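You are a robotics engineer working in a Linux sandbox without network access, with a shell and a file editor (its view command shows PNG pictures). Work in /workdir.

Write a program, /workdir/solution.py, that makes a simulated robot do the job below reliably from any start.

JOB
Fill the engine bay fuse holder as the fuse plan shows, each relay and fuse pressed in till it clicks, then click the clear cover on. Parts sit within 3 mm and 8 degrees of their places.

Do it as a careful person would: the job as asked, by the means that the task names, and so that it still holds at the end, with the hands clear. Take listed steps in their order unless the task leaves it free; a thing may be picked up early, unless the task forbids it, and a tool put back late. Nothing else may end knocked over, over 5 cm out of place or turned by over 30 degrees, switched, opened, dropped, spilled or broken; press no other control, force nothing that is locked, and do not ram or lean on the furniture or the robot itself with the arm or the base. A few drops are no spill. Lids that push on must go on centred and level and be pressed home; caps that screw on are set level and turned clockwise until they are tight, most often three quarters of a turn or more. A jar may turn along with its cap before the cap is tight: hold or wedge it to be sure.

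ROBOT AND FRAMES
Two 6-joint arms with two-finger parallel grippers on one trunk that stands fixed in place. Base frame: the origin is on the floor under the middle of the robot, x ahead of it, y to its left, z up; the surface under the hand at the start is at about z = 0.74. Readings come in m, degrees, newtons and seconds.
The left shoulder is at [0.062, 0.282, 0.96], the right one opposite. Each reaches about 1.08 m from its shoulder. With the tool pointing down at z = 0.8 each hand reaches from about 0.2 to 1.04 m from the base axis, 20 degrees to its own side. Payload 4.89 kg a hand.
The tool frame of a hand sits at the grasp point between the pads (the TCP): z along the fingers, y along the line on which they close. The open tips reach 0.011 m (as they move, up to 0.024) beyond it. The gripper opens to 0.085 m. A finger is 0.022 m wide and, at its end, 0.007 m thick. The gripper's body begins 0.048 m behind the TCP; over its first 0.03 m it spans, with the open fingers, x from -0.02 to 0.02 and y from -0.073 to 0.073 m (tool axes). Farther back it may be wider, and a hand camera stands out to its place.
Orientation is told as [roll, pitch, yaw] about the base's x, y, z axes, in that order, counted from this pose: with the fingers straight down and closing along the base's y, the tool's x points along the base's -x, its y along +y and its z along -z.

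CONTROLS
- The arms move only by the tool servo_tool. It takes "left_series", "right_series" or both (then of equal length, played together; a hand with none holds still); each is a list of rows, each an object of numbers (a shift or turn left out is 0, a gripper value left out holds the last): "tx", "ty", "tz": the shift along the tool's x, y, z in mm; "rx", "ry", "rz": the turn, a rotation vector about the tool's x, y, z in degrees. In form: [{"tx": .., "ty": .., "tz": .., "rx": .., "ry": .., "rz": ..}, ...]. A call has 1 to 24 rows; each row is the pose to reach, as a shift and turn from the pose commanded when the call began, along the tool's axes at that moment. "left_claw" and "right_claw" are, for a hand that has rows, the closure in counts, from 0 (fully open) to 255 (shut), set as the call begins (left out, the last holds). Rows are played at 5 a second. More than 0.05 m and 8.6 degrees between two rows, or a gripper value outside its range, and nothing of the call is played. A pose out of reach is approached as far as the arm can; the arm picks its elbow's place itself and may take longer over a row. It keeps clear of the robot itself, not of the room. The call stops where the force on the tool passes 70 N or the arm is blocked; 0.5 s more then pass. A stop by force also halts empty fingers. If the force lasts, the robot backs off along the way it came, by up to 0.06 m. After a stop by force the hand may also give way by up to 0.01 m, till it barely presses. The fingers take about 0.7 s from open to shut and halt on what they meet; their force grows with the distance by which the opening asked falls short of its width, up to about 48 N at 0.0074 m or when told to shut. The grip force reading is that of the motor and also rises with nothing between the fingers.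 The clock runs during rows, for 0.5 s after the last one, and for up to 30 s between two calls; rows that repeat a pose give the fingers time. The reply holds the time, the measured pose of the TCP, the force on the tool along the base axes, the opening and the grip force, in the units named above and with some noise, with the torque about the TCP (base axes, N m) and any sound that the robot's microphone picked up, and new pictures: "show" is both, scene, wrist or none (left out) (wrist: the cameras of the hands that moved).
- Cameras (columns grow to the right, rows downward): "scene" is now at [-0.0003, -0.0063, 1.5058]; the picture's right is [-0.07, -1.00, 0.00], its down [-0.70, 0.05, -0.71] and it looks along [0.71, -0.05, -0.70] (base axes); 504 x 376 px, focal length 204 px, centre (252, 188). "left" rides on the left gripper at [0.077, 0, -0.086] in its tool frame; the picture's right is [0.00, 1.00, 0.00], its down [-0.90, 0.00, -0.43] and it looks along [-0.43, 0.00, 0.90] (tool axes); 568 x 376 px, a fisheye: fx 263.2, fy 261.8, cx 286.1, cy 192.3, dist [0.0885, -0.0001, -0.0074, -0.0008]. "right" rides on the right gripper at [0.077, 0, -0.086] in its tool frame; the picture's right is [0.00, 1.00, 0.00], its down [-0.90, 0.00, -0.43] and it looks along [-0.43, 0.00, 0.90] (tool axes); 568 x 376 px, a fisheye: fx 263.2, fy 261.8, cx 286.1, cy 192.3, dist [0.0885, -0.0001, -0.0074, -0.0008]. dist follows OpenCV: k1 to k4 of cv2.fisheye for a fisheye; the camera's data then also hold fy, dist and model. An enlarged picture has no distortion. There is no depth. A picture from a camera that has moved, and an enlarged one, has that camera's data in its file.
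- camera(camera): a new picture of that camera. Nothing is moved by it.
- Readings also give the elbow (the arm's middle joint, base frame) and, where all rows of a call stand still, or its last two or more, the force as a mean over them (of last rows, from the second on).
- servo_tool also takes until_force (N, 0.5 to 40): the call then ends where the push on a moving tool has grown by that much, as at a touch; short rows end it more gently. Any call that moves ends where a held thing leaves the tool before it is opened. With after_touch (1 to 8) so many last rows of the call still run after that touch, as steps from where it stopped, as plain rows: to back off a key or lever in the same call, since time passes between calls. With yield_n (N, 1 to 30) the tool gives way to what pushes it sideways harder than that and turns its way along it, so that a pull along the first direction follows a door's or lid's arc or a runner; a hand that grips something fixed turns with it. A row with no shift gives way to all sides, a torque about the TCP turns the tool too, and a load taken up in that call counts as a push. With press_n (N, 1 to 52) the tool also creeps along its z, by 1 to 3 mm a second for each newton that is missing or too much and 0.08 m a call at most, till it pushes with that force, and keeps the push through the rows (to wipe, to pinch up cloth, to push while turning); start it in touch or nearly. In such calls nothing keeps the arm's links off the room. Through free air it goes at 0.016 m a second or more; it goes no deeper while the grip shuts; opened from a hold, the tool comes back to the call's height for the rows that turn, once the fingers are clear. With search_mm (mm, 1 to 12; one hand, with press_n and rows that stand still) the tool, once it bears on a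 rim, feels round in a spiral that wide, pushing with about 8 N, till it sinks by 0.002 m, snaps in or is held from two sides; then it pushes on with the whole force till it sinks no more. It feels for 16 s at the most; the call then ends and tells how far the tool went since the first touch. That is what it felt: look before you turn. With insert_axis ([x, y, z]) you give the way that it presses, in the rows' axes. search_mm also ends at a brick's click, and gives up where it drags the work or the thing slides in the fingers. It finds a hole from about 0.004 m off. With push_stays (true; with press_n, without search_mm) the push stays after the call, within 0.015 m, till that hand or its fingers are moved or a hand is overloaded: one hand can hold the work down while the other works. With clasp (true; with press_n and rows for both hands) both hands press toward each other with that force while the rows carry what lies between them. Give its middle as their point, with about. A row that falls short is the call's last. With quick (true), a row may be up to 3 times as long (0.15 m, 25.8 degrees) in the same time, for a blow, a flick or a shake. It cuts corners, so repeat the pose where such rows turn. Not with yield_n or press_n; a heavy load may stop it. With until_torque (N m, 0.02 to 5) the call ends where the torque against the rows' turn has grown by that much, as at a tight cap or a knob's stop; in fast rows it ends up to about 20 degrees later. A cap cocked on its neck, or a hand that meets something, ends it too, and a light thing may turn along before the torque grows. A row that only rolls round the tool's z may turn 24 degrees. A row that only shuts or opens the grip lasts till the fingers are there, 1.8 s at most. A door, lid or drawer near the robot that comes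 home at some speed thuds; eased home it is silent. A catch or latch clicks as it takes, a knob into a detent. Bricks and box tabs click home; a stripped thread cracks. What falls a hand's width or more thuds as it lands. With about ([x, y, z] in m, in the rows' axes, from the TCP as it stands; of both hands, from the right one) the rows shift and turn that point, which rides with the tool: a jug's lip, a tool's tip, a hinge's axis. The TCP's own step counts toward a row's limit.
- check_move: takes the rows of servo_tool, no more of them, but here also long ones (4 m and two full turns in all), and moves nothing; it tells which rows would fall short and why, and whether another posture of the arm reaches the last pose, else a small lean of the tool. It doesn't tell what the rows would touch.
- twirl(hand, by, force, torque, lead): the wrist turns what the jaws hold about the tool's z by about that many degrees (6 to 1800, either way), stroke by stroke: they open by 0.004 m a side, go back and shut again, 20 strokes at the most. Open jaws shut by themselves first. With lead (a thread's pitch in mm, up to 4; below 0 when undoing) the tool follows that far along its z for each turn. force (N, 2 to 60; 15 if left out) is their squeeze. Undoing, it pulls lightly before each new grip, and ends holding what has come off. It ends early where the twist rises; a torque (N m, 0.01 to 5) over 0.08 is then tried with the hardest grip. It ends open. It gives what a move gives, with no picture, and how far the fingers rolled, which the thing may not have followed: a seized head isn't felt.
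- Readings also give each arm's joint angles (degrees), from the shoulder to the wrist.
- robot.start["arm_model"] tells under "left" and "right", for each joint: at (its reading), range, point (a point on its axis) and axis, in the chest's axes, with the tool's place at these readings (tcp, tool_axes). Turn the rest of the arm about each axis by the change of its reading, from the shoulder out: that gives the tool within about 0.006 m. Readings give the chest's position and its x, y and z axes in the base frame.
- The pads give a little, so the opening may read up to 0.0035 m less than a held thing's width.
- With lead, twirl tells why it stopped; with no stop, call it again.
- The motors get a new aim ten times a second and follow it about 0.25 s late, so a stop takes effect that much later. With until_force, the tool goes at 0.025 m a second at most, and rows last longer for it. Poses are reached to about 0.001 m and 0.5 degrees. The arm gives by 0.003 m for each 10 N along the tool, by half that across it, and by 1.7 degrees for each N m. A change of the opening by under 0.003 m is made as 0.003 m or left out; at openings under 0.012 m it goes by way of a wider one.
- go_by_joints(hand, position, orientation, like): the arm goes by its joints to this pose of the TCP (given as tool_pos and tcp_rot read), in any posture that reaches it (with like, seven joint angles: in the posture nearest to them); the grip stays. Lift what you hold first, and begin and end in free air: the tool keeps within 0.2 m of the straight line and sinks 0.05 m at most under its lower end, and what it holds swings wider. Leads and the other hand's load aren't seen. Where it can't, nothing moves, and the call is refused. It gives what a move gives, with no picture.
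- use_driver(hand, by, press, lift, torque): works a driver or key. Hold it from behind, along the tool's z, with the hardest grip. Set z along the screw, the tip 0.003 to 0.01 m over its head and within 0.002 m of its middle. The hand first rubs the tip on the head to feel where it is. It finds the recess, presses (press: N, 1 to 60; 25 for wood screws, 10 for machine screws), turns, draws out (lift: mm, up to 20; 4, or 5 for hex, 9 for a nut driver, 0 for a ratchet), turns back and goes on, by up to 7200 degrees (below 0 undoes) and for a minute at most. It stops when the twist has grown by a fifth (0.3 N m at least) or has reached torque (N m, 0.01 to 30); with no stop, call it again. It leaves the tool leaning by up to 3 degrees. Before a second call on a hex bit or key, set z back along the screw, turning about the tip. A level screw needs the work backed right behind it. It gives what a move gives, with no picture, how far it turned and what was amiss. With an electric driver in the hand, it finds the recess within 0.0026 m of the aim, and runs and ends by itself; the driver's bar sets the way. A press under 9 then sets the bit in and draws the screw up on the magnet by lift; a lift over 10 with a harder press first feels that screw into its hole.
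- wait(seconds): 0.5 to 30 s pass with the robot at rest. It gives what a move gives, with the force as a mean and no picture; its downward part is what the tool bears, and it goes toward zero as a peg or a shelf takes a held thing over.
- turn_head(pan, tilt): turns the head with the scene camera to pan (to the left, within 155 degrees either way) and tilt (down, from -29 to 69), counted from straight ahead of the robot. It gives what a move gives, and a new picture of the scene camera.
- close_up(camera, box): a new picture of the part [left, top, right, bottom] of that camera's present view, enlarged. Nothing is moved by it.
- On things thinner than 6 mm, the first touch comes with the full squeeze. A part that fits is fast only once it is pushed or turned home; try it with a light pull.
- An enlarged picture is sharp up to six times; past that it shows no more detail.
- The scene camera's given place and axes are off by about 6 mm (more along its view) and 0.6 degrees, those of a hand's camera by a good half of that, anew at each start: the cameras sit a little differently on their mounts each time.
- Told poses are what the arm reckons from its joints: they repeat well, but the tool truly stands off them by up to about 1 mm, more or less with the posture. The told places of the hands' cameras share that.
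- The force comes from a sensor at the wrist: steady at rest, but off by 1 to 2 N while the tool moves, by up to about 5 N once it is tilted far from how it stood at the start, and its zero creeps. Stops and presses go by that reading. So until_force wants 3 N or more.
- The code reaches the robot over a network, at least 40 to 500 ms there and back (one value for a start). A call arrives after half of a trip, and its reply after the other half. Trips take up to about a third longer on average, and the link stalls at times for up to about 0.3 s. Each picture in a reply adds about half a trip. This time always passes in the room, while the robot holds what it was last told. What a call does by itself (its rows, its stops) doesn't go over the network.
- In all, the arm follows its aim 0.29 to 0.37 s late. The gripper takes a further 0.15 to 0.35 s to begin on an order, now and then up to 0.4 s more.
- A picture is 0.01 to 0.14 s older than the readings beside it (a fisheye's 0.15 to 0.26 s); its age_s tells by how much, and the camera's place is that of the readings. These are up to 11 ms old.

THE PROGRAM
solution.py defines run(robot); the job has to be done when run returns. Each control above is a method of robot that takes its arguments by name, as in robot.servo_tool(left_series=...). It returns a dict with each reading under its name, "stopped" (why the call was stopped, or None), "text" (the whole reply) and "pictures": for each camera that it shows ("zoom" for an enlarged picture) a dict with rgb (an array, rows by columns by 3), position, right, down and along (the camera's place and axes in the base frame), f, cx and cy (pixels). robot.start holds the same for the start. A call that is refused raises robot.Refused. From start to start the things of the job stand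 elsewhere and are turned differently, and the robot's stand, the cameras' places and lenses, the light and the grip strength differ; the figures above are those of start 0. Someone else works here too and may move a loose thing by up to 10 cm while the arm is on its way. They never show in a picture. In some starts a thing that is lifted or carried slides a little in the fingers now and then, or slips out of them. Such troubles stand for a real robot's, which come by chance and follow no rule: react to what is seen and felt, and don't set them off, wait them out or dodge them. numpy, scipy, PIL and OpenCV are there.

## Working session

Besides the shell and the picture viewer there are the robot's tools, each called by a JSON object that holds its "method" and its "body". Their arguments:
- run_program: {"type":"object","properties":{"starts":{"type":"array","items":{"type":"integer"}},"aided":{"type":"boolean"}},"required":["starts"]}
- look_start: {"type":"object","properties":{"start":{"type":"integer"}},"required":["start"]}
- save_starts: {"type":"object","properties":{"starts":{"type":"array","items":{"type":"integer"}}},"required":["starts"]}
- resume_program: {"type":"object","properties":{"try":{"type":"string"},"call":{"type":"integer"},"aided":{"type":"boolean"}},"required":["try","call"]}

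Start 0 reads:
time_s: 0.0
left_tool_pos: [0.6437, 0.2959, 1.0203]
left_tcp_rot: [0.0, -0.1, 0.0]
left_force: [0.0, 0.0, 0.0]
left_moment: [0.0, 0.0, 0.0]
left_finger_gap: 0.0852
left_finger_force: 0.0
left_joint angles: [-1.0, 14.3, 0.0, 92.0, 106.3, 90.0, -1.0]
left_elbow: [0.1651, 0.4151, 1.3721]
right_tool_pos: [0.7185, -0.3101, 0.991]
right_tcp_rot: [0.0, 0.0, 0.0]
right_force: [0.0, 0.0, 0.0]
right_moment: [0.0, 0.0, 0.0]
right_finger_gap: 0.0852
right_finger_force: 0.0
right_joint angles: [-2.1, 24.8, 0.0, 81.9, 106.7, 90.0, -2.1]
right_elbow: [0.2389, -0.4199, 1.346]
chest position: [0.0, 0.0, 0.96]
chest axes: [[1.0, 0.0, 0.0], [0.0, 1.0, 0.0], [0.0, 0.0, 1.0]]
head pan, tilt: [-4.2, 44.4]
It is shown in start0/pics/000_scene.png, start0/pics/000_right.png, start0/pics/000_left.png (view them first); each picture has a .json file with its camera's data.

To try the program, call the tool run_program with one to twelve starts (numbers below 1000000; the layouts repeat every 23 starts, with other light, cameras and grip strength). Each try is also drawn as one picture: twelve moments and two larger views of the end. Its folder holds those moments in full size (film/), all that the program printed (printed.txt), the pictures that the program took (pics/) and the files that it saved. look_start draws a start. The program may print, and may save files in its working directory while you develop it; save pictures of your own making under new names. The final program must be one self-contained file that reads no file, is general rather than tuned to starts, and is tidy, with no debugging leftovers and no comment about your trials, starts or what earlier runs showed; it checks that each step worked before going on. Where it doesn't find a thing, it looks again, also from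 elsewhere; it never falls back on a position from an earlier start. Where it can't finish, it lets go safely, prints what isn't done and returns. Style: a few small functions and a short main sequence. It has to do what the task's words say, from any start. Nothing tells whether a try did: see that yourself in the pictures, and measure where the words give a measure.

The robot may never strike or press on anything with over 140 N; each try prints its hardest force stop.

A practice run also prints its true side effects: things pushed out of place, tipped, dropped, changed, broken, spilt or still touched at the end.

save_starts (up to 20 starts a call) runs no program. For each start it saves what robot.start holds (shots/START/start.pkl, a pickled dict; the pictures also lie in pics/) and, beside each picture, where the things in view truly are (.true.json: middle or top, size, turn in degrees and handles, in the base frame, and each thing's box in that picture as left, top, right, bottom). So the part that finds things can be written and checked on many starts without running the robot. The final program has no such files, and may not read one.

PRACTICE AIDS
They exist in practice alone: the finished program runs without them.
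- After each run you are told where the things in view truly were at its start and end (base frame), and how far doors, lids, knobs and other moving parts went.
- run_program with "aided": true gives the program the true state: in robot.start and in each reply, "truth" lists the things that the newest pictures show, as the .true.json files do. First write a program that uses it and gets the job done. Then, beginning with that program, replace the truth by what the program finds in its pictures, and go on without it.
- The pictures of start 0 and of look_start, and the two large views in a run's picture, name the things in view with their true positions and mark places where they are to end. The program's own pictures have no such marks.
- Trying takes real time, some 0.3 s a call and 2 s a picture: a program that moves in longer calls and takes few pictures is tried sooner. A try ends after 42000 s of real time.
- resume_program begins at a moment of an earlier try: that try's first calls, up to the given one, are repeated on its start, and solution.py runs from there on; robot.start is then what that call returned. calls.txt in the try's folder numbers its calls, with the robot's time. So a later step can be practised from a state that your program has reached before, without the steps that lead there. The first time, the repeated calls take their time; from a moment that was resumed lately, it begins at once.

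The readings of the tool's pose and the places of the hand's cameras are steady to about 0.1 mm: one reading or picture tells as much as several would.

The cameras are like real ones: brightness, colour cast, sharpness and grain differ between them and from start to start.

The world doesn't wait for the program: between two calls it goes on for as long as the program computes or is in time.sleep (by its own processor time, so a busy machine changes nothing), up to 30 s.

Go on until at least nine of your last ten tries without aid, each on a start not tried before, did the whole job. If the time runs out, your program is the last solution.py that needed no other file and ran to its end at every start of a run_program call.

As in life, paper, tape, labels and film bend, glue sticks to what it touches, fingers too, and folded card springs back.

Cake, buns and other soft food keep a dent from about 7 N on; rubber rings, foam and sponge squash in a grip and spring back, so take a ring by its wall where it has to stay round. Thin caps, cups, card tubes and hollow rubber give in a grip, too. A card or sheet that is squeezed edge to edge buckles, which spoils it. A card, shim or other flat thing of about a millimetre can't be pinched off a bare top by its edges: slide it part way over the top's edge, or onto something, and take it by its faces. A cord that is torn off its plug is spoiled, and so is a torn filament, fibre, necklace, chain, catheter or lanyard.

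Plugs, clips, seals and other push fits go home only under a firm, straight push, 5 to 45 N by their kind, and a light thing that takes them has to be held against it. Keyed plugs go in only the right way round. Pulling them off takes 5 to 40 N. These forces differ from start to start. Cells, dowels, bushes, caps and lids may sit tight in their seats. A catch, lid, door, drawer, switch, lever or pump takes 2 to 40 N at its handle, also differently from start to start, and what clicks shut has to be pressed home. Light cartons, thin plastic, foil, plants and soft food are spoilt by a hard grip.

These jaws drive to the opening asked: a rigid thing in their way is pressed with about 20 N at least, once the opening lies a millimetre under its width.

```bash
cd /workdir; ls -laR . | head -60; cat start0/pics/*.json; nproc; free -g; python3 -c "import cv2, numpy, scipy; print(cv2.__version__, numpy.__version__, scipy.__version__)"; pip list 2>/dev/null
```

```text
.:
total 16
drwxr-xr-x  4 agent agent 4096 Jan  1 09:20 .
drwxr-xr-x 22 root  root  4096 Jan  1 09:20 ..
drwxr-xr-x  2 agent agent 4096 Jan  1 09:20 pics
drwxr-xr-x  3 agent agent 4096 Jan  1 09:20 start0

./pics:
total 8
drwxr-xr-x 2 agent agent 4096 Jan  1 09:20 .
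drwxr-xr-x 4 agent agent 4096 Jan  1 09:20 ..

./start0:
total 12
drwxr-xr-x 3 agent agent 4096 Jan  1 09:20 .
drwxr-xr-x 4 agent agent 4096 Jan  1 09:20 ..
drwxr-xr-x 2 agent agent 4096 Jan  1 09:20 pics

./start0/pics:
total 928
drwxr-xr-x 2 agent agent   4096 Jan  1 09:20 .
drwxr-xr-x 3 agent agent   4096 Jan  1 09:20 ..
-rw-r--r-- 1 agent agent    274 Jan  1  1970 000_left.json
-rw-r--r-- 1 agent agent 314187 Jan  1  1970 000_left.png
-rw-r--r-- 1 agent agent    271 Jan  1  1970 000_right.json
-rw-r--r-- 1 agent agent 290412 Jan  1  1970 000_right.png
-rw-r--r-- 1 agent agent    201 Jan  1  1970 000_scene.json
-rw-r--r-- 1 agent agent 323277 Jan  1  1970 000_scene.png
{"position": [0.5672, 0.2956, 1.1072], "right": [-0.001, 1.0, -0.0008], "down": [0.9028, 0.0012, 0.4301], "along": [0.4301, -0.0003, -0.9028], "f": 263.2, "cx": 286.1, "cy": 192.3, "fy": 261.8, "dist": [0.0885, -0.0001, -0.0074, -0.0008], "model": "fisheye", "age_s": 0.167}{"position": [0.6417, -0.31, 1.0773], "right": [-0.0012, 1.0, -0.0006], "down": [0.9034, 0.0013, 0.4288], "along": [0.4288, -0.0, -0.9034], "f": 263.2, "cx": 286.1, "cy": 192.3, "fy": 261.8, "dist": [0.0885, -0.0001, -0.0074, -0.0008], "model": "fisheye", "age_s": 0.245}{"position": [-0.0003, -0.0063, 1.5058], "right": [-0.0731, -0.9973, 0.0], "down": [-0.6975, 0.0511, -0.7148], "along": [0.7129, -0.0523, -0.6993], "f": 203.7, "cx": 252.0, "cy": 188.0, "age_s": 0.043}2
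               total        used        free      shared  buff/cache   available
Mem:               3           0           3           0           0           3
Swap:              0           0           0
4.12.0 2.3.5 1.16.1
```

View /workdir/start0/pics/000_scene.png

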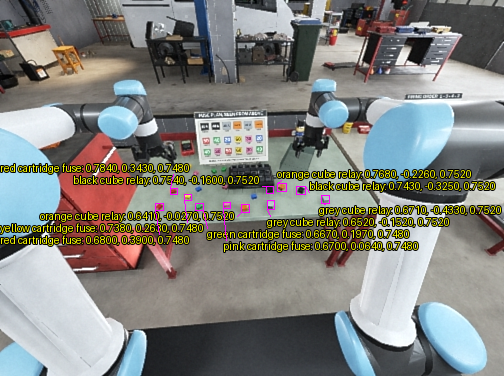

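View /workdir/start0/pics/000_right.png

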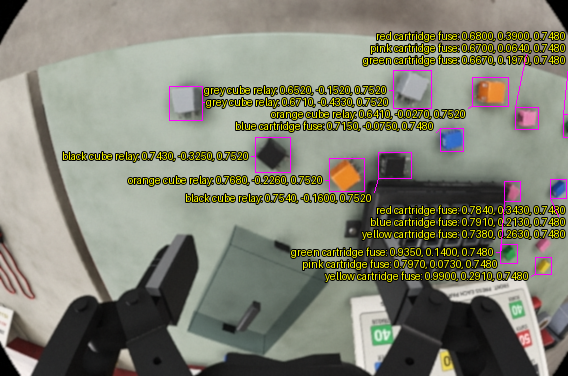

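View /workdir/start0/pics/000_left.png

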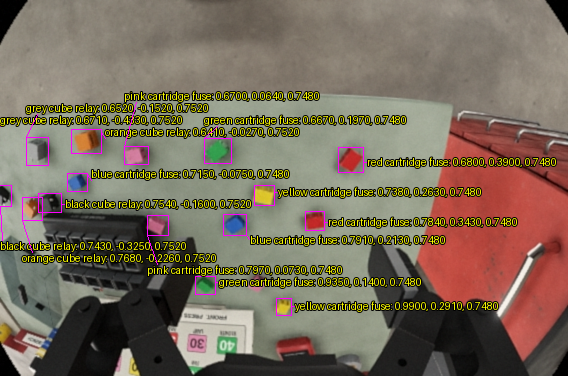

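{"method": "save_starts", "body": {"starts": [0,1,2,3,4,5,6,7,8,9,10,11]}}

```text
shots/0: start.pkl, pics/000_scene.true.json, pics/000_right.true.json, pics/000_left.true.json
shots/1: start.pkl, pics/000_scene.true.json, pics/000_right.true.json, pics/000_left.true.json
shots/2: start.pkl, pics/000_scene.true.json, pics/000_right.true.json, pics/000_left.true.json
shots/3: start.pkl, pics/000_scene.true.json, pics/000_right.true.json, pics/000_left.true.json
shots/4: start.pkl, pics/000_scene.true.json, pics/000_right.true.json, pics/000_left.true.json
shots/5: start.pkl, pics/000_scene.true.json, pics/000_right.true.json, pics/000_left.true.json
shots/6: start.pkl, pics/000_scene.true.json, pics/000_right.true.json, pics/000_left.true.json
shots/7: start.pkl, pics/000_scene.true.json, pics/000_right.true.json, pics/000_left.true.json
shots/8: start.pkl, pics/000_scene.true.json, pics/000_right.true.json, pics/000_left.true.json
shots/9: start.pkl, pics/000_scene.true.json, pics/000_right.true.json, pics/000_left.true.json
shots/10: start.pkl, pics/000_scene.true.json, pics/000_right.true.json, pics/000_left.true.json
shots/11: start.pkl, pics/000_scene.true.json, pics/000_right.true.json, pics/000_left.true.json
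```

{"method": "look_start", "body": {"start": 1}}

```text
time_s: 0.0
left_tool_pos: [0.6369, 0.3406, 0.995]
left_tcp_rot: [0.0, 0.0, 0.0]
left_force: [0.0, 0.0, 0.0]
left_moment: [0.0, 0.0, 0.0]
left_finger_gap: 0.0853
left_finger_force: 0.0
left_joint angles: [-5.5, 13.5, 0.0, 96.8, 110.3, 90.0, -5.5]
left_elbow: [0.16, 0.4229, 1.3731]
right_tool_pos: [0.6762, -0.2173, 1.027]
right_tcp_rot: [0.0, 0.1, 0.0]
right_force: [0.0, 0.0, 0.0]
right_moment: [0.0, 0.0, 0.0]
right_finger_gap: 0.0853
right_finger_force: 0.1
right_joint angles: [6.3, 21.1, 0.0, 81.7, 102.8, 90.0, 6.3]
right_elbow: [0.2121, -0.3959, 1.356]
chest position: [-0.0002, -0.0001, 0.96]
chest axes: [[1.0, 0.0, 0.0], [0.0, 1.0, 0.0], [0.0, 0.0, 1.0]]
head pan, tilt: [-0.7, 34.4]
pictures: runs/002_start1/pics/000_scene.png, runs/002_start1/pics/000_right.png, runs/002_start1/pics/000_left.png
```

```bash
cd /workdir; ls shots/0 shots/0/pics; cat shots/0/pics/000_scene.true.json; echo; python3 -c "
import pickle
d=pickle.load(open('shots/0/start.pkl','rb'))
for k,v in d.items():
    if k=='pictures':
        for c,p in v.items(): print(c,{a:(b.shape if a=='rgb' else b) for a,b in p.items()})
    else: print(k,':',v)
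"
```

```text
shots/0:
pics
start.pkl

shots/0/pics:
000_left.json
000_left.png
000_left.true.json
000_right.json
000_right.png
000_right.true.json
000_scene.json
000_scene.png
000_scene.true.json
{"time_s": 0.0, "things": [{"name": "black cube relay", "centre": [0.743, -0.325, 0.752], "size": [0.028, 0.024, 0.038], "yaw": -41.0, "tilt": 90, "foot_top_z": [0.74, 0.764], "box": [296, 186, 305, 194]}, {"name": "black cube relay", "centre": [0.754, -0.16, 0.752], "size": [0.028, 0.024, 0.038], "yaw": 2.0, "tilt": 90, "foot_top_z": [0.74, 0.764], "box": [266, 186, 273, 193]}, {"name": "grey cube relay", "centre": [0.671, -0.433, 0.752], "size": [0.028, 0.024, 0.038], "yaw": -88.0, "tilt": 90, "foot_top_z": [0.74, 0.764], "box": [321, 195, 329, 203]}, {"name": "orange cube relay", "centre": [0.641, -0.027, 0.752], "size": [0.028, 0.024, 0.038], "yaw": -174.0, "tilt": 90, "foot_top_z": [0.74, 0.764], "box": [241, 204, 249, 212]}, {"name": "grey cube relay", "centre": [0.652, -0.152, 0.752], "size": [0.028, 0.024, 0.038], "yaw": -108.0, "tilt": 90, "foot_top_z": [0.74, 0.764], "box": [267, 200, 274, 209]}, {"name": "orange cube relay", "centre": [0.768, -0.226, 0.752], "size": [0.028, 0.024, 0.038], "yaw": 41.0, "tilt": 90, "foot_top_z": [0.74, 0.764], "box": [277, 183, 286, 191]}, {"name": "red cartridge fuse", "centre": [0.784, 0.343, 0.748], "size": [0.022, 0.016, 0.028], "yaw": -170.0, "tilt": 90, "foot_top_z": [0.74, 0.756], "box": [170, 188, 177, 194]}, {"name": "green cartridge fuse", "centre": [0.935, 0.14, 0.748], "size": [0.022, 0.016, 0.028], "yaw": 133.0, "tilt": 90, "foot_top_z": [0.74, 0.756]}, {"name": "blue cartridge fuse", "centre": [0.791, 0.213, 0.748], "size": [0.022, 0.016, 0.028], "yaw": 37.0, "tilt": 90, "foot_top_z": [0.74, 0.756]}, {"name": "yellow cartridge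 fuse", "centre": [0.738, 0.263, 0.748], "size": [0.022, 0.016, 0.028], "yaw": -13.0, "tilt": 90, "foot_top_z": [0.74, 0.756], "box": [184, 194, 191, 200]}, {"name": "pink cartridge fuse", "centre": [0.797, 0.073, 0.748], "size": [0.022, 0.016, 0.028], "yaw": 152.0, "tilt": 90, "foot_top_z": [0.74, 0.756]}, {"name": "blue cartridge fuse", "centre": [0.715, -0.075, 0.748], "size": [0.022, 0.016, 0.028], "yaw": 16.0, "tilt": 90, "foot_top_z": [0.74, 0.756]}, {"name": "green cartridge fuse", "centre": [0.667, 0.197, 0.748], "size": [0.022, 0.016, 0.028], "yaw": 37.0, "tilt": 90, "foot_top_z": [0.74, 0.756], "box": [195, 203, 203, 210]}, {"name": "pink cartridge fuse", "centre": [0.67, 0.064, 0.748], "size": [0.022, 0.016, 0.028], "yaw": 8.0, "tilt": 90, "foot_top_z": [0.74, 0.756], "box": [223, 202, 230, 208]}, {"name": "red cartridge fuse", "centre": [0.68, 0.39, 0.748], "size": [0.022, 0.016, 0.028], "yaw": -120.0, "tilt": 90, "foot_top_z": [0.74, 0.756], "box": [155, 203, 163, 210]}, {"name": "yellow cartridge fuse", "centre": [0.99, 0.291, 0.748], "size": [0.022, 0.016, 0.028], "yaw": 68.0, "tilt": 90, "foot_top_z": [0.74, 0.756]}]}
stopped : None
text : time_s: 0.0
left_tool_pos: [0.6437, 0.2959, 1.0203]
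left_tcp_rot: [0.0, -0.1, 0.0]
left_force: [0.0, 0.0, 0.0]
left_moment: [0.0, 0.0, 0.0]
left_finger_gap: 0.0852
left_finger_force: 0.0
left_joint angles: [-1.0, 14.3, 0.0, 92.0, 106.3, 90.0, -1.0]
left_elbow: [0.1651, 0.4151, 1.3721]
right_tool_pos: [0.7185, -0.3101, 0.991]
right_tcp_rot: [0.0, 0.0, 0.0]
right_force: [0.0, 0.0, 0.0]
right_moment: [0.0, 0.0, 0.0]
right_finger_gap: 0.0852
right_finger_force: 0.0
right_joint angles: [-2.1, 24.8, 0.0, 81.9, 106.7, 90.0, -2.1]
right_elbow: [0.2389, -0.4199, 1.346]
chest position: [0.0, 0.0, 0.96]
chest axes: [[1.0, 0.0, 0.0], [0.0, 1.0, 0.0], [0.0, 0.0, 1.0]]
head pan, tilt: [-4.2, 44.4]
time_s : 0.0
left_tool_pos : [0.6437, 0.2959, 1.0203]
left_tcp_rot : [0.0, -0.1, 0.0]
left_force : [0.0, 0.0, 0.0]
left_moment : [0.0, 0.0, 0.0]
left_finger_gap : 0.0852
left_finger_force : 0.0
left_joint angles : [-1.0, 14.3, 0.0, 92.0, 106.3, 90.0, -1.0]
left_elbow : [0.1651, 0.4151, 1.3721]
right_tool_pos : [0.7185, -0.3101, 0.991]
right_tcp_rot : [0.0, 0.0, 0.0]
right_force : [0.0, 0.0, 0.0]
right_moment : [0.0, 0.0, 0.0]
right_finger_gap : 0.0852
right_finger_force : 0.0
right_joint angles : [-2.1, 24.8, 0.0, 81.9, 106.7, 90.0, -2.1]
right_elbow : [0.2389, -0.4199, 1.346]
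chest position : [0.0, 0.0, 0.96]
chest axes : [[1.0, 0.0, 0.0], [0.0, 1.0, 0.0], [0.0, 0.0, 1.0]]
head pan, tilt : [-4.2, 44.4]
scene {'position': array([-3.0000e-04, -6.3000e-03,  1.5058e+00]), 'right': array([-0.0731, -0.9973,  0.    ]), 'down': array([-0.6975,  0.0511, -0.7148]), 'along': array([ 0.7129, -0.0523, -0.6993]), 'f': 203.7, 'cx': 252.0, 'cy': 188.0, 'age_s': 0.043, 'rgb': (376, 504, 3)}
right {'position': array([ 0.6417, -0.31  ,  1.0773]), 'right': array([-1.2e-03,  1.0e+00, -6.0e-04]), 'down': array([0.9034, 0.0013, 0.4288]), 'along': array([ 0.4288, -0.    , -0.9034]), 'f': 263.2, 'cx': 286.1, 'cy': 192.3, 'fy': 261.8, 'dist': array([ 0.0885, -0.0001, -0.0074, -0.0008]), 'model': 'fisheye', 'age_s': 0.245, 'rgb': (376, 568, 3)}
left {'position': array([0.5672, 0.2956, 1.1072]), 'right': array([-1.e-03,  1.e+00, -8.e-04]), 'down': array([0.9028, 0.0012, 0.4301]), 'along': array([ 4.301e-01, -3.000e-04, -9.028e-01]), 'f': 263.2, 'cx': 286.1, 'cy': 192.3, 'fy': 261.8, 'dist': array([ 0.0885, -0.0001, -0.0074, -0.0008]), 'model': 'fisheye', 'age_s': 0.167, 'rgb': (376, 568, 3)}
arm_model : {'left': {'at': [-0.96, 14.28, 0.0, 91.98, 106.31, 89.99, -0.99], 'range': [[-170.0, 170.0], [-95.0, 112.0], [0.0, 0.0], [2.0, 164.0], [-66.0, 273.0], [-170.0, 170.0], [-175.0, 175.0]], 'point': [[0.06, 0.42, 0.0], [0.0623, 0.282, 0.0], [0.0623, 0.282, 0.0], [0.165, 0.4147, 0.4119], [0.5412, 0.421, 0.3021], [0.5433, 0.294, 0.3021], [0.6434, 0.2957, 0.2022]], 'axis': [[0.0, 0.0, -1.0], [-0.0167, 0.9999, 0.0], [0.0, 0.0, 0.0], [-0.0167, 0.9999, 0.0], [0.0167, -0.9999, 0.0], [0.9999, 0.0167, 0.001], [-0.001, 0.0002, 1.0]], 'slides': [False, False, False, False, False, False, False], 'tcp': [0.6436, 0.2957, 0.0602], 'tool_axes': [[-1.0, 0.0005, -0.001], [0.0005, 1.0, -0.0002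], [0.001, -0.0002, -1.0]]}, 'right': {'at': [-2.1, 24.85, 0.0, 81.85, 106.7, 90.02, -2.08], 'range': [[-170.0, 170.0], [-95.0, 112.0], [0.0, 0.0], [2.0, 164.0], [-66.0, 273.0], [-170.0, 170.0], [-175.0, 175.0]], 'point': [[0.06, -0.42, 0.0], [0.0651, -0.2821, 0.0], [0.0651, -0.2821, 0.0], [0.2387, -0.4195, 0.3857], [0.6139, -0.4333, 0.273], [0.6186, -0.3064, 0.273], [0.7185, -0.3101, 0.173]], 'axis': [[0.0, 0.0, 1.0], [0.0366, 0.9993, 0.0], [0.0, 0.0, 0.0], [0.0366, 0.9993, 0.0], [-0.0366, -0.9993, 0.0], [-0.9993, 0.0366, 0.0001], [-0.0001, -0.0004, -1.0]], 'slides': [False, False, False, False, False, False, False], 'tcp': [0.7185, -0.3101, 0.0309], 'tool_axes': [[-1.0, 0.0004, 0.0001], [0.0004, 1.0, -0.0004], [-0.0001, -0.0004, -1.0]]}}
```

```bash
cd /workdir; cat > show_truth.py <<'E'
import json,sys,glob
for s in sys.argv[1:]:
    seen={}
    for f in glob.glob(f'shots/{s}/pics/*.true.json'):
        for t in json.load(open(f))['things']:
            t.pop('box',None)
            seen[(t['name'],str(t.get('centre',t.get('top'))))]=t
    print('START',s)
    for k,t in sorted(seen.items()): print('  ',t)
E
python3 show_truth.py 0 1 2
python3 -c "
import pickle,cv2,numpy as np
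rows=[]
for s in range(0,4):
    d=pickle.load(open(f'shots/{s}/start.pkl','rb'))
    rows.append(np.hstack([d['pictures'][c]['rgb'] for c in ('scene','left','right')]))
cv2.imwrite('pics/m0.png',np.vstack(rows)[:,:,::-1])
"
```

```text
START 0
   {'name': 'black cube relay', 'centre': [0.743, -0.325, 0.752], 'size': [0.028, 0.024, 0.038], 'yaw': -41.0, 'tilt': 90, 'foot_top_z': [0.74, 0.764]}
   {'name': 'black cube relay', 'centre': [0.754, -0.16, 0.752], 'size': [0.028, 0.024, 0.038], 'yaw': 2.0, 'tilt': 90, 'foot_top_z': [0.74, 0.764]}
   {'name': 'blue cartridge fuse', 'centre': [0.715, -0.075, 0.748], 'size': [0.022, 0.016, 0.028], 'yaw': 16.0, 'tilt': 90, 'foot_top_z': [0.74, 0.756]}
   {'name': 'blue cartridge fuse', 'centre': [0.791, 0.213, 0.748], 'size': [0.022, 0.016, 0.028], 'yaw': 37.0, 'tilt': 90, 'foot_top_z': [0.74, 0.756]}
   {'name': 'green cartridge fuse', 'centre': [0.667, 0.197, 0.748], 'size': [0.022, 0.016, 0.028], 'yaw': 37.0, 'tilt': 90, 'foot_top_z': [0.74, 0.756]}
   {'name': 'green cartridge fuse', 'centre': [0.935, 0.14, 0.748], 'size': [0.022, 0.016, 0.028], 'yaw': 133.0, 'tilt': 90, 'foot_top_z': [0.74, 0.756]}
   {'name': 'grey cube relay', 'centre': [0.652, -0.152, 0.752], 'size': [0.028, 0.024, 0.038], 'yaw': -108.0, 'tilt': 90, 'foot_top_z': [0.74, 0.764]}
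   {'name': 'grey cube relay', 'centre': [0.671, -0.433, 0.752], 'size': [0.028, 0.024, 0.038], 'yaw': -88.0, 'tilt': 90, 'foot_top_z': [0.74, 0.764]}
   {'name': 'orange cube relay', 'centre': [0.641, -0.027, 0.752], 'size': [0.028, 0.024, 0.038], 'yaw': -174.0, 'tilt': 90, 'foot_top_z': [0.74, 0.764]}
   {'name': 'orange cube relay', 'centre': [0.768, -0.226, 0.752], 'size': [0.028, 0.024, 0.038], 'yaw': 41.0, 'tilt': 90, 'foot_top_z': [0.74, 0.764]}
   {'name': 'pink cartridge fuse', 'centre': [0.67, 0.064, 0.748], 'size': [0.022, 0.016, 0.028], 'yaw': 8.0, 'tilt': 90, 'foot_top_z': [0.74, 0.756]}
   {'name': 'pink cartridge fuse', 'centre': [0.797, 0.073, 0.748], 'size': [0.022, 0.016, 0.028], 'yaw': 152.0, 'tilt': 90, 'foot_top_z': [0.74, 0.756]}
   {'name': 'red cartridge fuse', 'centre': [0.68, 0.39, 0.748], 'size': [0.022, 0.016, 0.028], 'yaw': -120.0, 'tilt': 90, 'foot_top_z': [0.74, 0.756]}
   {'name': 'red cartridge fuse', 'centre': [0.784, 0.343, 0.748], 'size': [0.022, 0.016, 0.028], 'yaw': -170.0, 'tilt': 90, 'foot_top_z': [0.74, 0.756]}
   {'name': 'yellow cartridge fuse', 'centre': [0.738, 0.263, 0.748], 'size': [0.022, 0.016, 0.028], 'yaw': -13.0, 'tilt': 90, 'foot_top_z': [0.74, 0.756]}
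   {'name': 'yellow cartridge fuse', 'centre': [0.99, 0.291, 0.748], 'size': [0.022, 0.016, 0.028], 'yaw': 68.0, 'tilt': 90, 'foot_top_z': [0.74, 0.756]}
START 1
   {'name': 'black cube relay', 'centre': [0.695, -0.121, 0.752], 'size': [0.028, 0.024, 0.038], 'yaw': -46.0, 'tilt': 90, 'foot_top_z': [0.74, 0.764]}
   {'name': 'black cube relay', 'centre': [0.738, -0.293, 0.752], 'size': [0.028, 0.024, 0.038], 'yaw': 159.0, 'tilt': 90, 'foot_top_z': [0.74, 0.764]}
   {'name': 'blue cartridge fuse', 'centre': [0.795, 0.316, 0.748], 'size': [0.022, 0.016, 0.028], 'yaw': -37.0, 'tilt': 90, 'foot_top_z': [0.74, 0.756]}
   {'name': 'blue cartridge fuse', 'centre': [0.801, 0.222, 0.748], 'size': [0.022, 0.016, 0.028], 'yaw': -68.0, 'tilt': 90, 'foot_top_z': [0.74, 0.756]}
   {'name': 'green cartridge fuse', 'centre': [0.709, 0.528, 0.748], 'size': [0.022, 0.016, 0.028], 'yaw': -114.0, 'tilt': 90, 'foot_top_z': [0.74, 0.756]}
   {'name': 'green cartridge fuse', 'centre': [1.021, 0.127, 0.748], 'size': [0.022, 0.016, 0.028], 'yaw': 95.0, 'tilt': 90, 'foot_top_z': [0.74, 0.756]}
   {'name': 'grey cube relay', 'centre': [0.648, 0.004, 0.752], 'size': [0.028, 0.024, 0.038], 'yaw': -130.0, 'tilt': 90, 'foot_top_z': [0.74, 0.764]}
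   {'name': 'grey cube relay', 'centre': [0.715, -0.052, 0.752], 'size': [0.028, 0.024, 0.038], 'yaw': -29.0, 'tilt': 90, 'foot_top_z': [0.74, 0.764]}
   {'name': 'orange cube relay', 'centre': [0.72, -0.414, 0.752], 'size': [0.028, 0.024, 0.038], 'yaw': 4.0, 'tilt': 90, 'foot_top_z': [0.74, 0.764]}
   {'name': 'orange cube relay', 'centre': [0.728, -0.201, 0.752], 'size': [0.028, 0.024, 0.038], 'yaw': -72.0, 'tilt': 90, 'foot_top_z': [0.74, 0.764]}
   {'name': 'pink cartridge fuse', 'centre': [0.766, 0.419, 0.748], 'size': [0.022, 0.016, 0.028], 'yaw': -73.0, 'tilt': 90, 'foot_top_z': [0.74, 0.756]}
   {'name': 'pink cartridge fuse', 'centre': [1.042, 0.23, 0.748], 'size': [0.022, 0.016, 0.028], 'yaw': 65.0, 'tilt': 90, 'foot_top_z': [0.74, 0.756]}
   {'name': 'red cartridge fuse', 'centre': [0.748, 0.058, 0.748], 'size': [0.022, 0.016, 0.028], 'yaw': 158.0, 'tilt': 90, 'foot_top_z': [0.74, 0.756]}
   {'name': 'red cartridge fuse', 'centre': [0.76, 0.141, 0.748], 'size': [0.022, 0.016, 0.028], 'yaw': 128.0, 'tilt': 90, 'foot_top_z': [0.74, 0.756]}
   {'name': 'yellow cartridge fuse', 'centre': [0.674, 0.405, 0.748], 'size': [0.022, 0.016, 0.028], 'yaw': 151.0, 'tilt': 90, 'foot_top_z': [0.74, 0.756]}
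   {'name': 'yellow cartridge fuse', 'centre': [0.86, 0.25, 0.748], 'size': [0.022, 0.016, 0.028], 'yaw': -170.0, 'tilt': 90, 'foot_top_z': [0.74, 0.756]}
START 2
   {'name': 'black cube relay', 'centre': [0.7, -0.018, 0.752], 'size': [0.028, 0.024, 0.038], 'yaw': 170.0, 'tilt': 90, 'foot_top_z': [0.74, 0.764]}
   {'name': 'black cube relay', 'centre': [0.702, -0.3, 0.752], 'size': [0.028, 0.024, 0.038], 'yaw': -135.0, 'tilt': 90, 'foot_top_z': [0.74, 0.764]}
   {'name': 'blue cartridge fuse', 'centre': [0.763, 0.1, 0.748], 'size': [0.022, 0.016, 0.028], 'yaw': 80.0, 'tilt': 90, 'foot_top_z': [0.74, 0.756]}
   {'name': 'blue cartridge fuse', 'centre': [0.963, 0.334, 0.748], 'size': [0.022, 0.016, 0.028], 'yaw': -179.0, 'tilt': 90, 'foot_top_z': [0.74, 0.756]}
   {'name': 'green cartridge fuse', 'centre': [0.694, 0.187, 0.748], 'size': [0.022, 0.016, 0.028], 'yaw': 112.0, 'tilt': 90, 'foot_top_z': [0.74, 0.756]}
   {'name': 'green cartridge fuse', 'centre': [0.809, 0.186, 0.748], 'size': [0.022, 0.016, 0.028], 'yaw': 27.0, 'tilt': 90, 'foot_top_z': [0.74, 0.756]}
   {'name': 'grey cube relay', 'centre': [0.643, -0.021, 0.752], 'size': [0.028, 0.024, 0.038], 'yaw': -122.0, 'tilt': 90, 'foot_top_z': [0.74, 0.764]}
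   {'name': 'grey cube relay', 'centre': [0.669, -0.231, 0.752], 'size': [0.028, 0.024, 0.038], 'yaw': 163.0, 'tilt': 90, 'foot_top_z': [0.74, 0.764]}
   {'name': 'orange cube relay', 'centre': [0.61, -0.312, 0.752], 'size': [0.028, 0.024, 0.038], 'yaw': 143.0, 'tilt': 90, 'foot_top_z': [0.74, 0.764]}
   {'name': 'orange cube relay', 'centre': [0.718, -0.149, 0.752], 'size': [0.028, 0.024, 0.038], 'yaw': 5.0, 'tilt': 90, 'foot_top_z': [0.74, 0.764]}
   {'name': 'pink cartridge fuse', 'centre': [0.687, 0.058, 0.748], 'size': [0.022, 0.016, 0.028], 'yaw': -153.0, 'tilt': 90, 'foot_top_z': [0.74, 0.756]}
   {'name': 'pink cartridge fuse', 'centre': [0.864, 0.238, 0.748], 'size': [0.022, 0.016, 0.028], 'yaw': 91.0, 'tilt': 90, 'foot_top_z': [0.74, 0.756]}
   {'name': 'red cartridge fuse', 'centre': [0.699, 0.537, 0.748], 'size': [0.022, 0.016, 0.028], 'yaw': 79.0, 'tilt': 90, 'foot_top_z': [0.74, 0.756]}
   {'name': 'red cartridge fuse', 'centre': [0.812, 0.308, 0.748], 'size': [0.022, 0.016, 0.028], 'yaw': -64.0, 'tilt': 90, 'foot_top_z': [0.74, 0.756]}
   {'name': 'yellow cartridge fuse', 'centre': [0.657, 0.11, 0.748], 'size': [0.022, 0.016, 0.028], 'yaw': -75.0, 'tilt': 90, 'foot_top_z': [0.74, 0.756]}
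   {'name': 'yellow cartridge fuse', 'centre': [0.758, 0.052, 0.748], 'size': [0.022, 0.016, 0.028], 'yaw': 143.0, 'tilt': 90, 'foot_top_z': [0.74, 0.756]}
```

View /workdir/pics/m0.png

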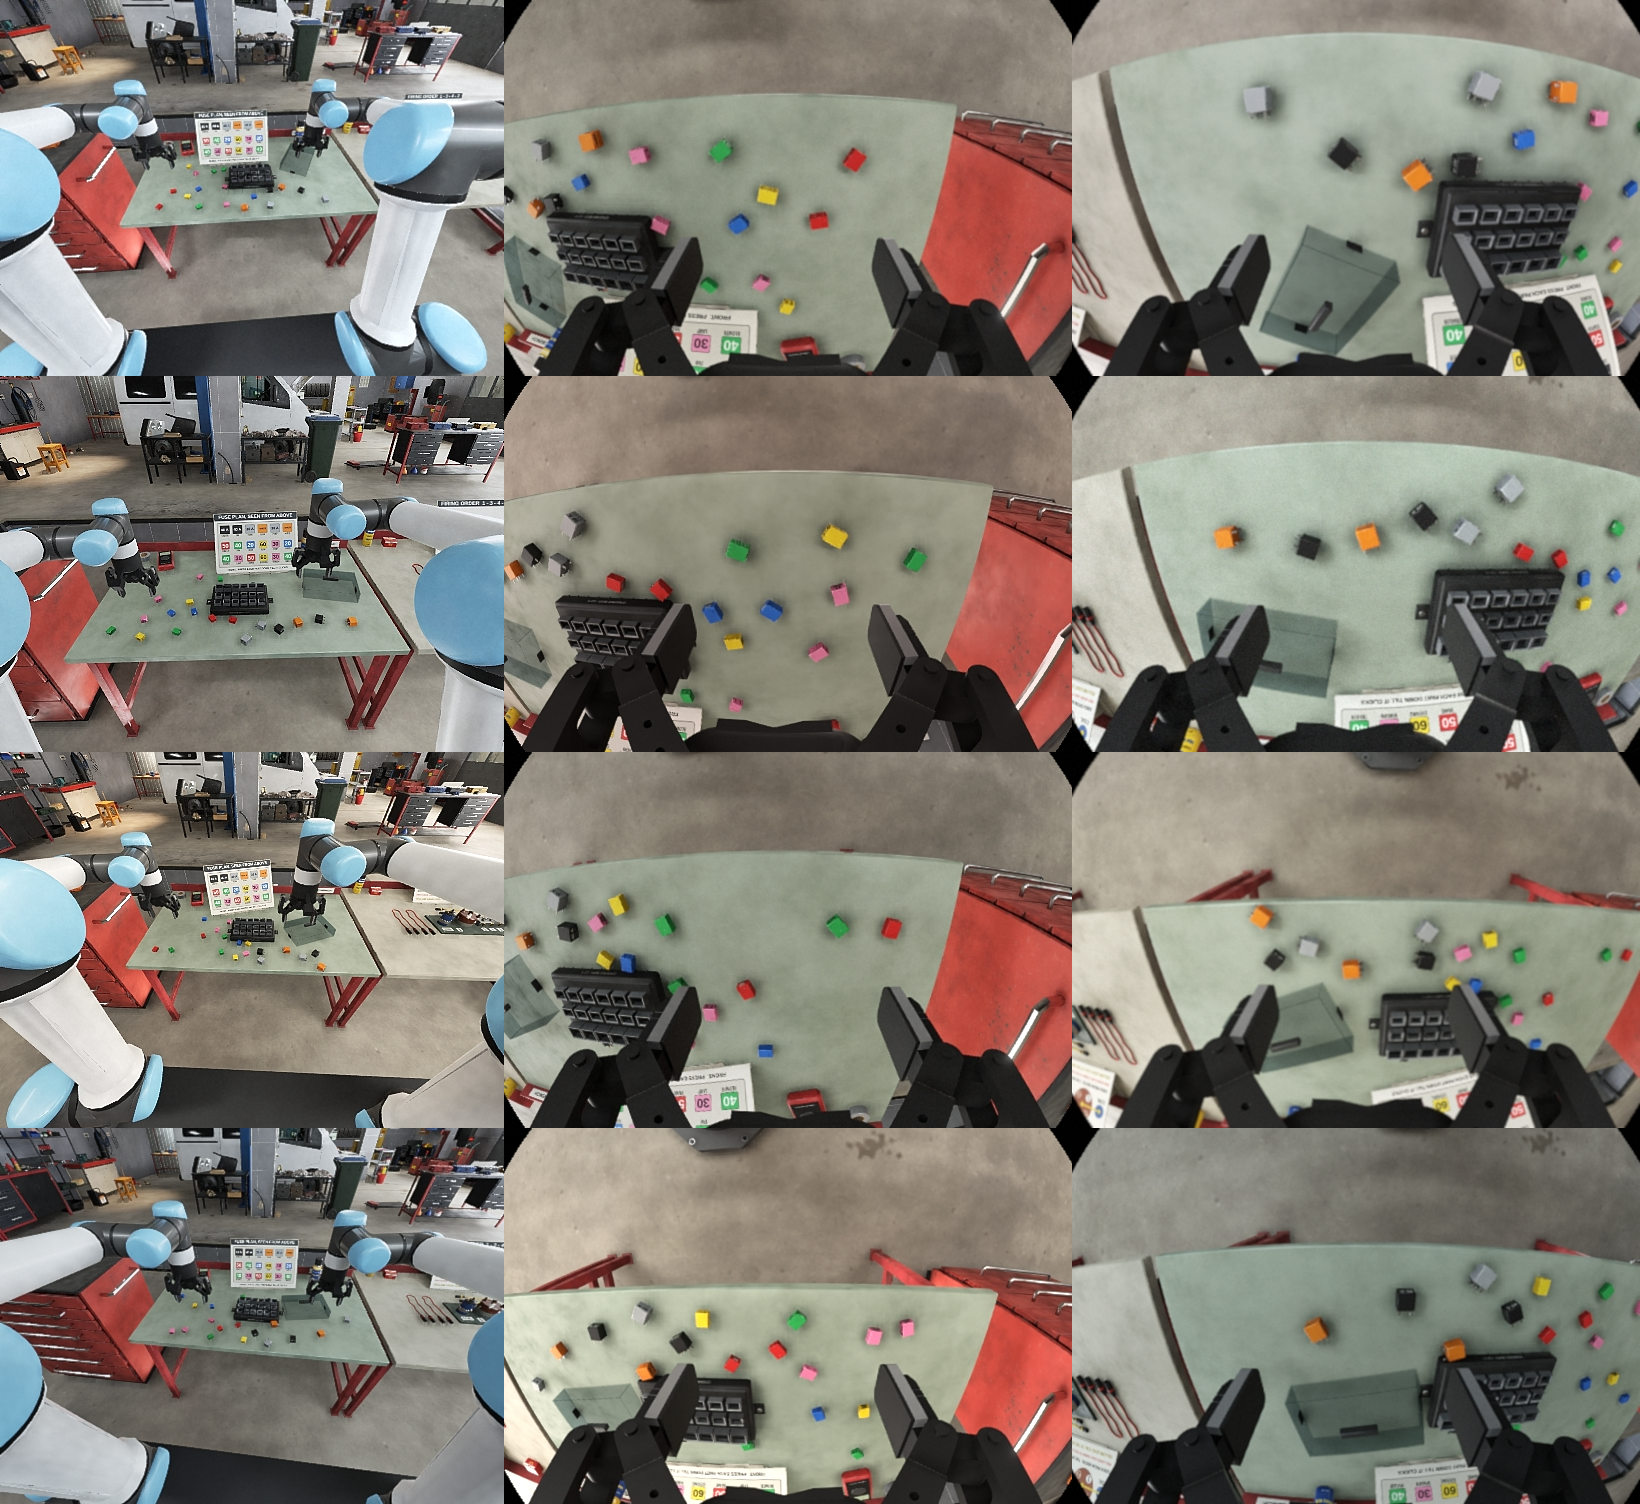

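```bash
cd /workdir; cat > lib.py <<'E'
import numpy as np, cv2, pickle
from scipy.spatial.transform import Rotation as Rot
DOWN=np.diag([-1.,1.,-1.])
def rpy2R(r): return Rot.from_euler('xyz',r,degrees=True).as_matrix()@DOWN
def R2rpy(R): return Rot.from_matrix(R@DOWN).as_euler('xyz',degrees=True)
def project(pic,P):
    P=np.asarray(P,float)-pic['position']
    x,y,z=P@pic['right'],P@pic['down'],P@pic['along']
    if pic.get('model')=='fisheye':
        r=np.hypot(x,y)+1e-12; t=np.arctan2(r,z); k=pic['dist']
        s=t*(1+k[0]*t**2+k[1]*t**4+k[2]*t**6+k[3]*t**8)/r
        return np.stack([pic['cx']+pic['f']*s*x,pic['cy']+pic['fy']*s*y],-1)
    return np.stack([pic['cx']+pic['f']*x/z,pic['cy']+pic.get('fy',pic['f'])*y/z],-1)
def ray(pic,uv):
    uv=np.asarray(uv,float)
    x=(uv[...,0]-pic['cx'])/pic['f']; y=(uv[...,1]-pic['cy'])/pic.get('fy',pic['f'])
    if pic.get('model')=='fisheye':
        d=np.hypot(x,y)+1e-12; t=d.copy(); k=pic['dist']
        for _ in range(10): t=d/(1+k[0]*t**2+k[1]*t**4+k[2]*t**6+k[3]*t**8)
        x,y,z=x/d*np.sin(t),y/d*np.sin(t),np.cos(t)
    else: z=np.ones_like(x)
    v=x[...,None]*pic['right']+y[...,None]*pic['down']+z[...,None]*pic['along']
    return v/np.linalg.norm(v,axis=-1,keepdims=True)
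def on_plane(pic,uv,z):
    v=ray(pic,uv); return pic['position']+v*((z-pic['position'][2])/v[...,2])[...,None]
E
cat > solution.py <<'E'
import numpy as np, pickle
def run(robot):
    out=[]
    def keep(r):
        print(r['text']); out.append(r)
    keep(robot.close_up(camera='scene',box=[186,105,276,172]))
    keep(robot.close_up(camera='scene',box=[208,145,292,208]))
    keep(robot.close_up(camera='scene',box=[260,130,344,193]))
    keep(robot.go_by_joints(hand='right',position=[0.80,-0.10,0.90],orientation=[0,0,0]))
    keep(robot.camera(camera='right'))
    keep(robot.go_by_joints(hand='right',position=[0.86,-0.06,0.90],orientation=[0,20,0]))
    keep(robot.camera(camera='right'))
    keep(robot.close_up(camera='right',box=[190,60,390,200]))
    keep(robot.go_by_joints(hand='right',position=[0.77,-0.226,0.83],orientation=[0,0,0]))
    keep(robot.camera(camera='right'))
    keep(robot.close_up(camera='right',box=[190,100,390,240]))
    keep(robot.go_by_joints(hand='right',position=[0.90,-0.30,0.90],orientation=[0,0,0]))
    keep(robot.camera(camera='right'))
    pickle.dump(out,open('out.pkl','wb'))
E
```

```text
(no output)
```

{"method": "run_program", "body": {"starts": [0], "aided": true}}

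```text
start 0: the program crashed; ended at 2 s after 6 calls; force stops 0; side effects: none; picture: runs/003_start0/film.png
truly, at the start (base frame, m): black cube relay middle [0.743, -0.325, 0.752], turned -41.0 degrees; black cube relay middle [0.754, -0.16, 0.752], turned 2.0 degrees; grey cube relay middle [0.671, -0.433, 0.752], turned -88.0 degrees; orange cube relay middle [0.641, -0.027, 0.752], turned -174.0 degrees; grey cube relay middle [0.652, -0.152, 0.752], turned -108.0 degrees; orange cube relay middle [0.768, -0.226, 0.752], turned 41.0 degrees; red cartridge fuse middle [0.784, 0.343, 0.748], turned -170.0 degrees; green cartridge fuse middle [0.935, 0.14, 0.748], turned 133.0 degrees; blue cartridge fuse middle [0.791, 0.213, 0.748], turned 37.0 degrees; yellow cartridge fuse middle [0.738, 0.263, 0.748], turned -13.0 degrees; pink cartridge fuse middle [0.797, 0.073, 0.748], turned 152.0 degrees; blue cartridge fuse middle [0.715, -0.075, 0.748], turned 16.0 degrees; green cartridge fuse middle [0.667, 0.197, 0.748], turned 37.0 degrees; pink cartridge fuse middle [0.67, 0.064, 0.748], turned 8.0 degrees; red cartridge fuse middle [0.68, 0.39, 0.748], turned -120.0 degrees; yellow cartridge fuse middle [0.99, 0.291, 0.748], turned 68.0 degrees
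truly, at the end (base frame, m): black cube relay middle [0.743, -0.325, 0.752], turned -41.0 degrees; black cube relay middle [0.754, -0.16, 0.752], turned 2.0 degrees; grey cube relay middle [0.671, -0.433, 0.752], turned -88.0 degrees; orange cube relay middle [0.641, -0.027, 0.752], turned -174.0 degrees; grey cube relay middle [0.652, -0.152, 0.752], turned -108.0 degrees; orange cube relay middle [0.768, -0.226, 0.752], turned 41.0 degrees; red cartridge fuse middle [0.784, 0.343, 0.748], turned -170.0 degrees; green cartridge fuse middle [0.935, 0.14, 0.748], turned 133.0 degrees; blue cartridge fuse middle [0.791, 0.213, 0.748], turned 37.0 degrees; yellow cartridge fuse middle [0.738, 0.263, 0.748], turned -13.0 degrees; pink cartridge fuse middle [0.797, 0.073, 0.748], turned 152.0 degrees; blue cartridge fuse middle [0.715, -0.075, 0.748], turned 16.0 degrees; green cartridge fuse middle [0.667, 0.197, 0.748], turned 37.0 degrees; pink cartridge fuse middle [0.67, 0.064, 0.748], turned 8.0 degrees; red cartridge fuse middle [0.68, 0.39, 0.748], turned -120.0 degrees; yellow cartridge fuse middle [0.99, 0.291, 0.748], turned 68.0 degrees
5.60 times; it has an f, cx and cy of its own
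5.97 times; it has an f, cx and cy of its own
5.97 times; it has an f, cx and cy of its own
time_s: 2.0
left_tool_pos: [0.6438, 0.2961, 1.0202]
left_tcp_rot: [0.0, -0.1, 0.0]
left_force: [0.3, 0.3, 1.0]
left_moment: [-0.05, 0.05, -0.01]
left_finger_gap: 0.0852
left_finger_force: 0.1
left_joint angles: [-1.0, 14.3, 0.0, 91.9, 106.3, 90.0, -1.0]
left_elbow: [0.1651, 0.4151, 1.3721]
right_tool_pos: [0.7996, -0.0998, 0.8998]
right_tcp_rot: [-0.1, 0.0, 0.0]
right_force: [-0.4, -0.6, -0.3]
right_moment: [0.09, -0.07, 0.0]
right_finger_gap: 0.0852
right_finger_force: 0.1
right_joint angles: [13.8, 48.1, 0.0, 56.9, 105.0, 90.1, 13.8]
right_elbow: [0.3661, -0.337, 1.2441]
chest position: [0.0, 0.0, 0.96]
chest axes: [[1.0, 0.0003, 0.0], [-0.0003, 1.0, 0.0], [0.0, 0.0, 1.0]]
head pan, tilt: [-4.2, 44.4]
taken
Traceback (most recent call last):
  File "solution.py", line 11, in run
    keep(robot.go_by_joints(hand='right',position=[0.86,-0.06,0.90],orientation=[0,20,0]))
         ~~~~~~~~~~~~~~~~~~^^^^^^^^^^^^^^^^^^^^^^^^^^^^^^^^^^^^^^^^^^^^^^^^^^^^^^^^^^^^^^
Refused: it found no way there; nothing moved
```

```bash
cd /workdir; ls runs/003_start0 runs/003_start0/pics; cat runs/003_start0/calls.txt; cat runs/003_start0/pics/*zoom*.json; python3 -c "
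import cv2,glob,numpy as np
fs=sorted(glob.glob('runs/003_start0/pics/00[1-9]*.png'));print(fs)
ims=[cv2.imread(f) for f in fs]; print([i.shape for i in ims])
H=max(i.shape[0] for i in ims);W=max(i.shape[1] for i in ims)
ims=[cv2.copyMakeBorder(i,0,H-i.shape[0],0,W-i.shape[1],0) for i in ims]
cv2.imwrite('pics/m.png',np.vstack([np.hstack(ims[:2]),np.hstack(ims[2:4])]))
"
```

```text
runs/003_start0:
calls.txt
film
film.png
pics
printed.txt
solution.py

runs/003_start0/pics:
000_left.json
000_left.png
000_right.json
000_right.png
000_scene.json
000_scene.png
001_zoom.json
001_zoom.png
002_zoom.json
002_zoom.png
003_zoom.json
003_zoom.png
005_right.json
005_right.png
1 0.1 s close_up
2 0.2 s close_up
3 0.4 s close_up
4 2.0 s go_by_joints
5 2.1 s camera
{"position": [-0.0003, -0.0063, 1.5058], "right": [-0.0731, -0.9973, 0.0], "down": [-0.6975, 0.0511, -0.7148], "along": [0.7129, -0.0523, -0.6993], "f": 1140.5, "cx": 369.6, "cy": 465.2, "age_s": 0.036}{"position": [-0.0003, -0.0063, 1.5058], "right": [-0.0731, -0.9973, 0.0], "down": [-0.6975, 0.0511, -0.7148], "along": [0.7129, -0.0523, -0.6993], "f": 1215.5, "cx": 263.9, "cy": 256.6, "age_s": 0.052}{"position": [-0.0003, -0.0063, 1.5058], "right": [-0.0731, -0.9973, 0.0], "down": [-0.6975, 0.0511, -0.7148], "along": [0.7129, -0.0523, -0.6993], "f": 1215.5, "cx": -46.4, "cy": 346.2, "age_s": 0.045}['runs/003_start0/pics/001_zoom.png', 'runs/003_start0/pics/002_zoom.png', 'runs/003_start0/pics/003_zoom.png', 'runs/003_start0/pics/005_right.png']
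[(376, 504, 3), (376, 504, 3), (376, 504, 3), (376, 568, 3)]
```

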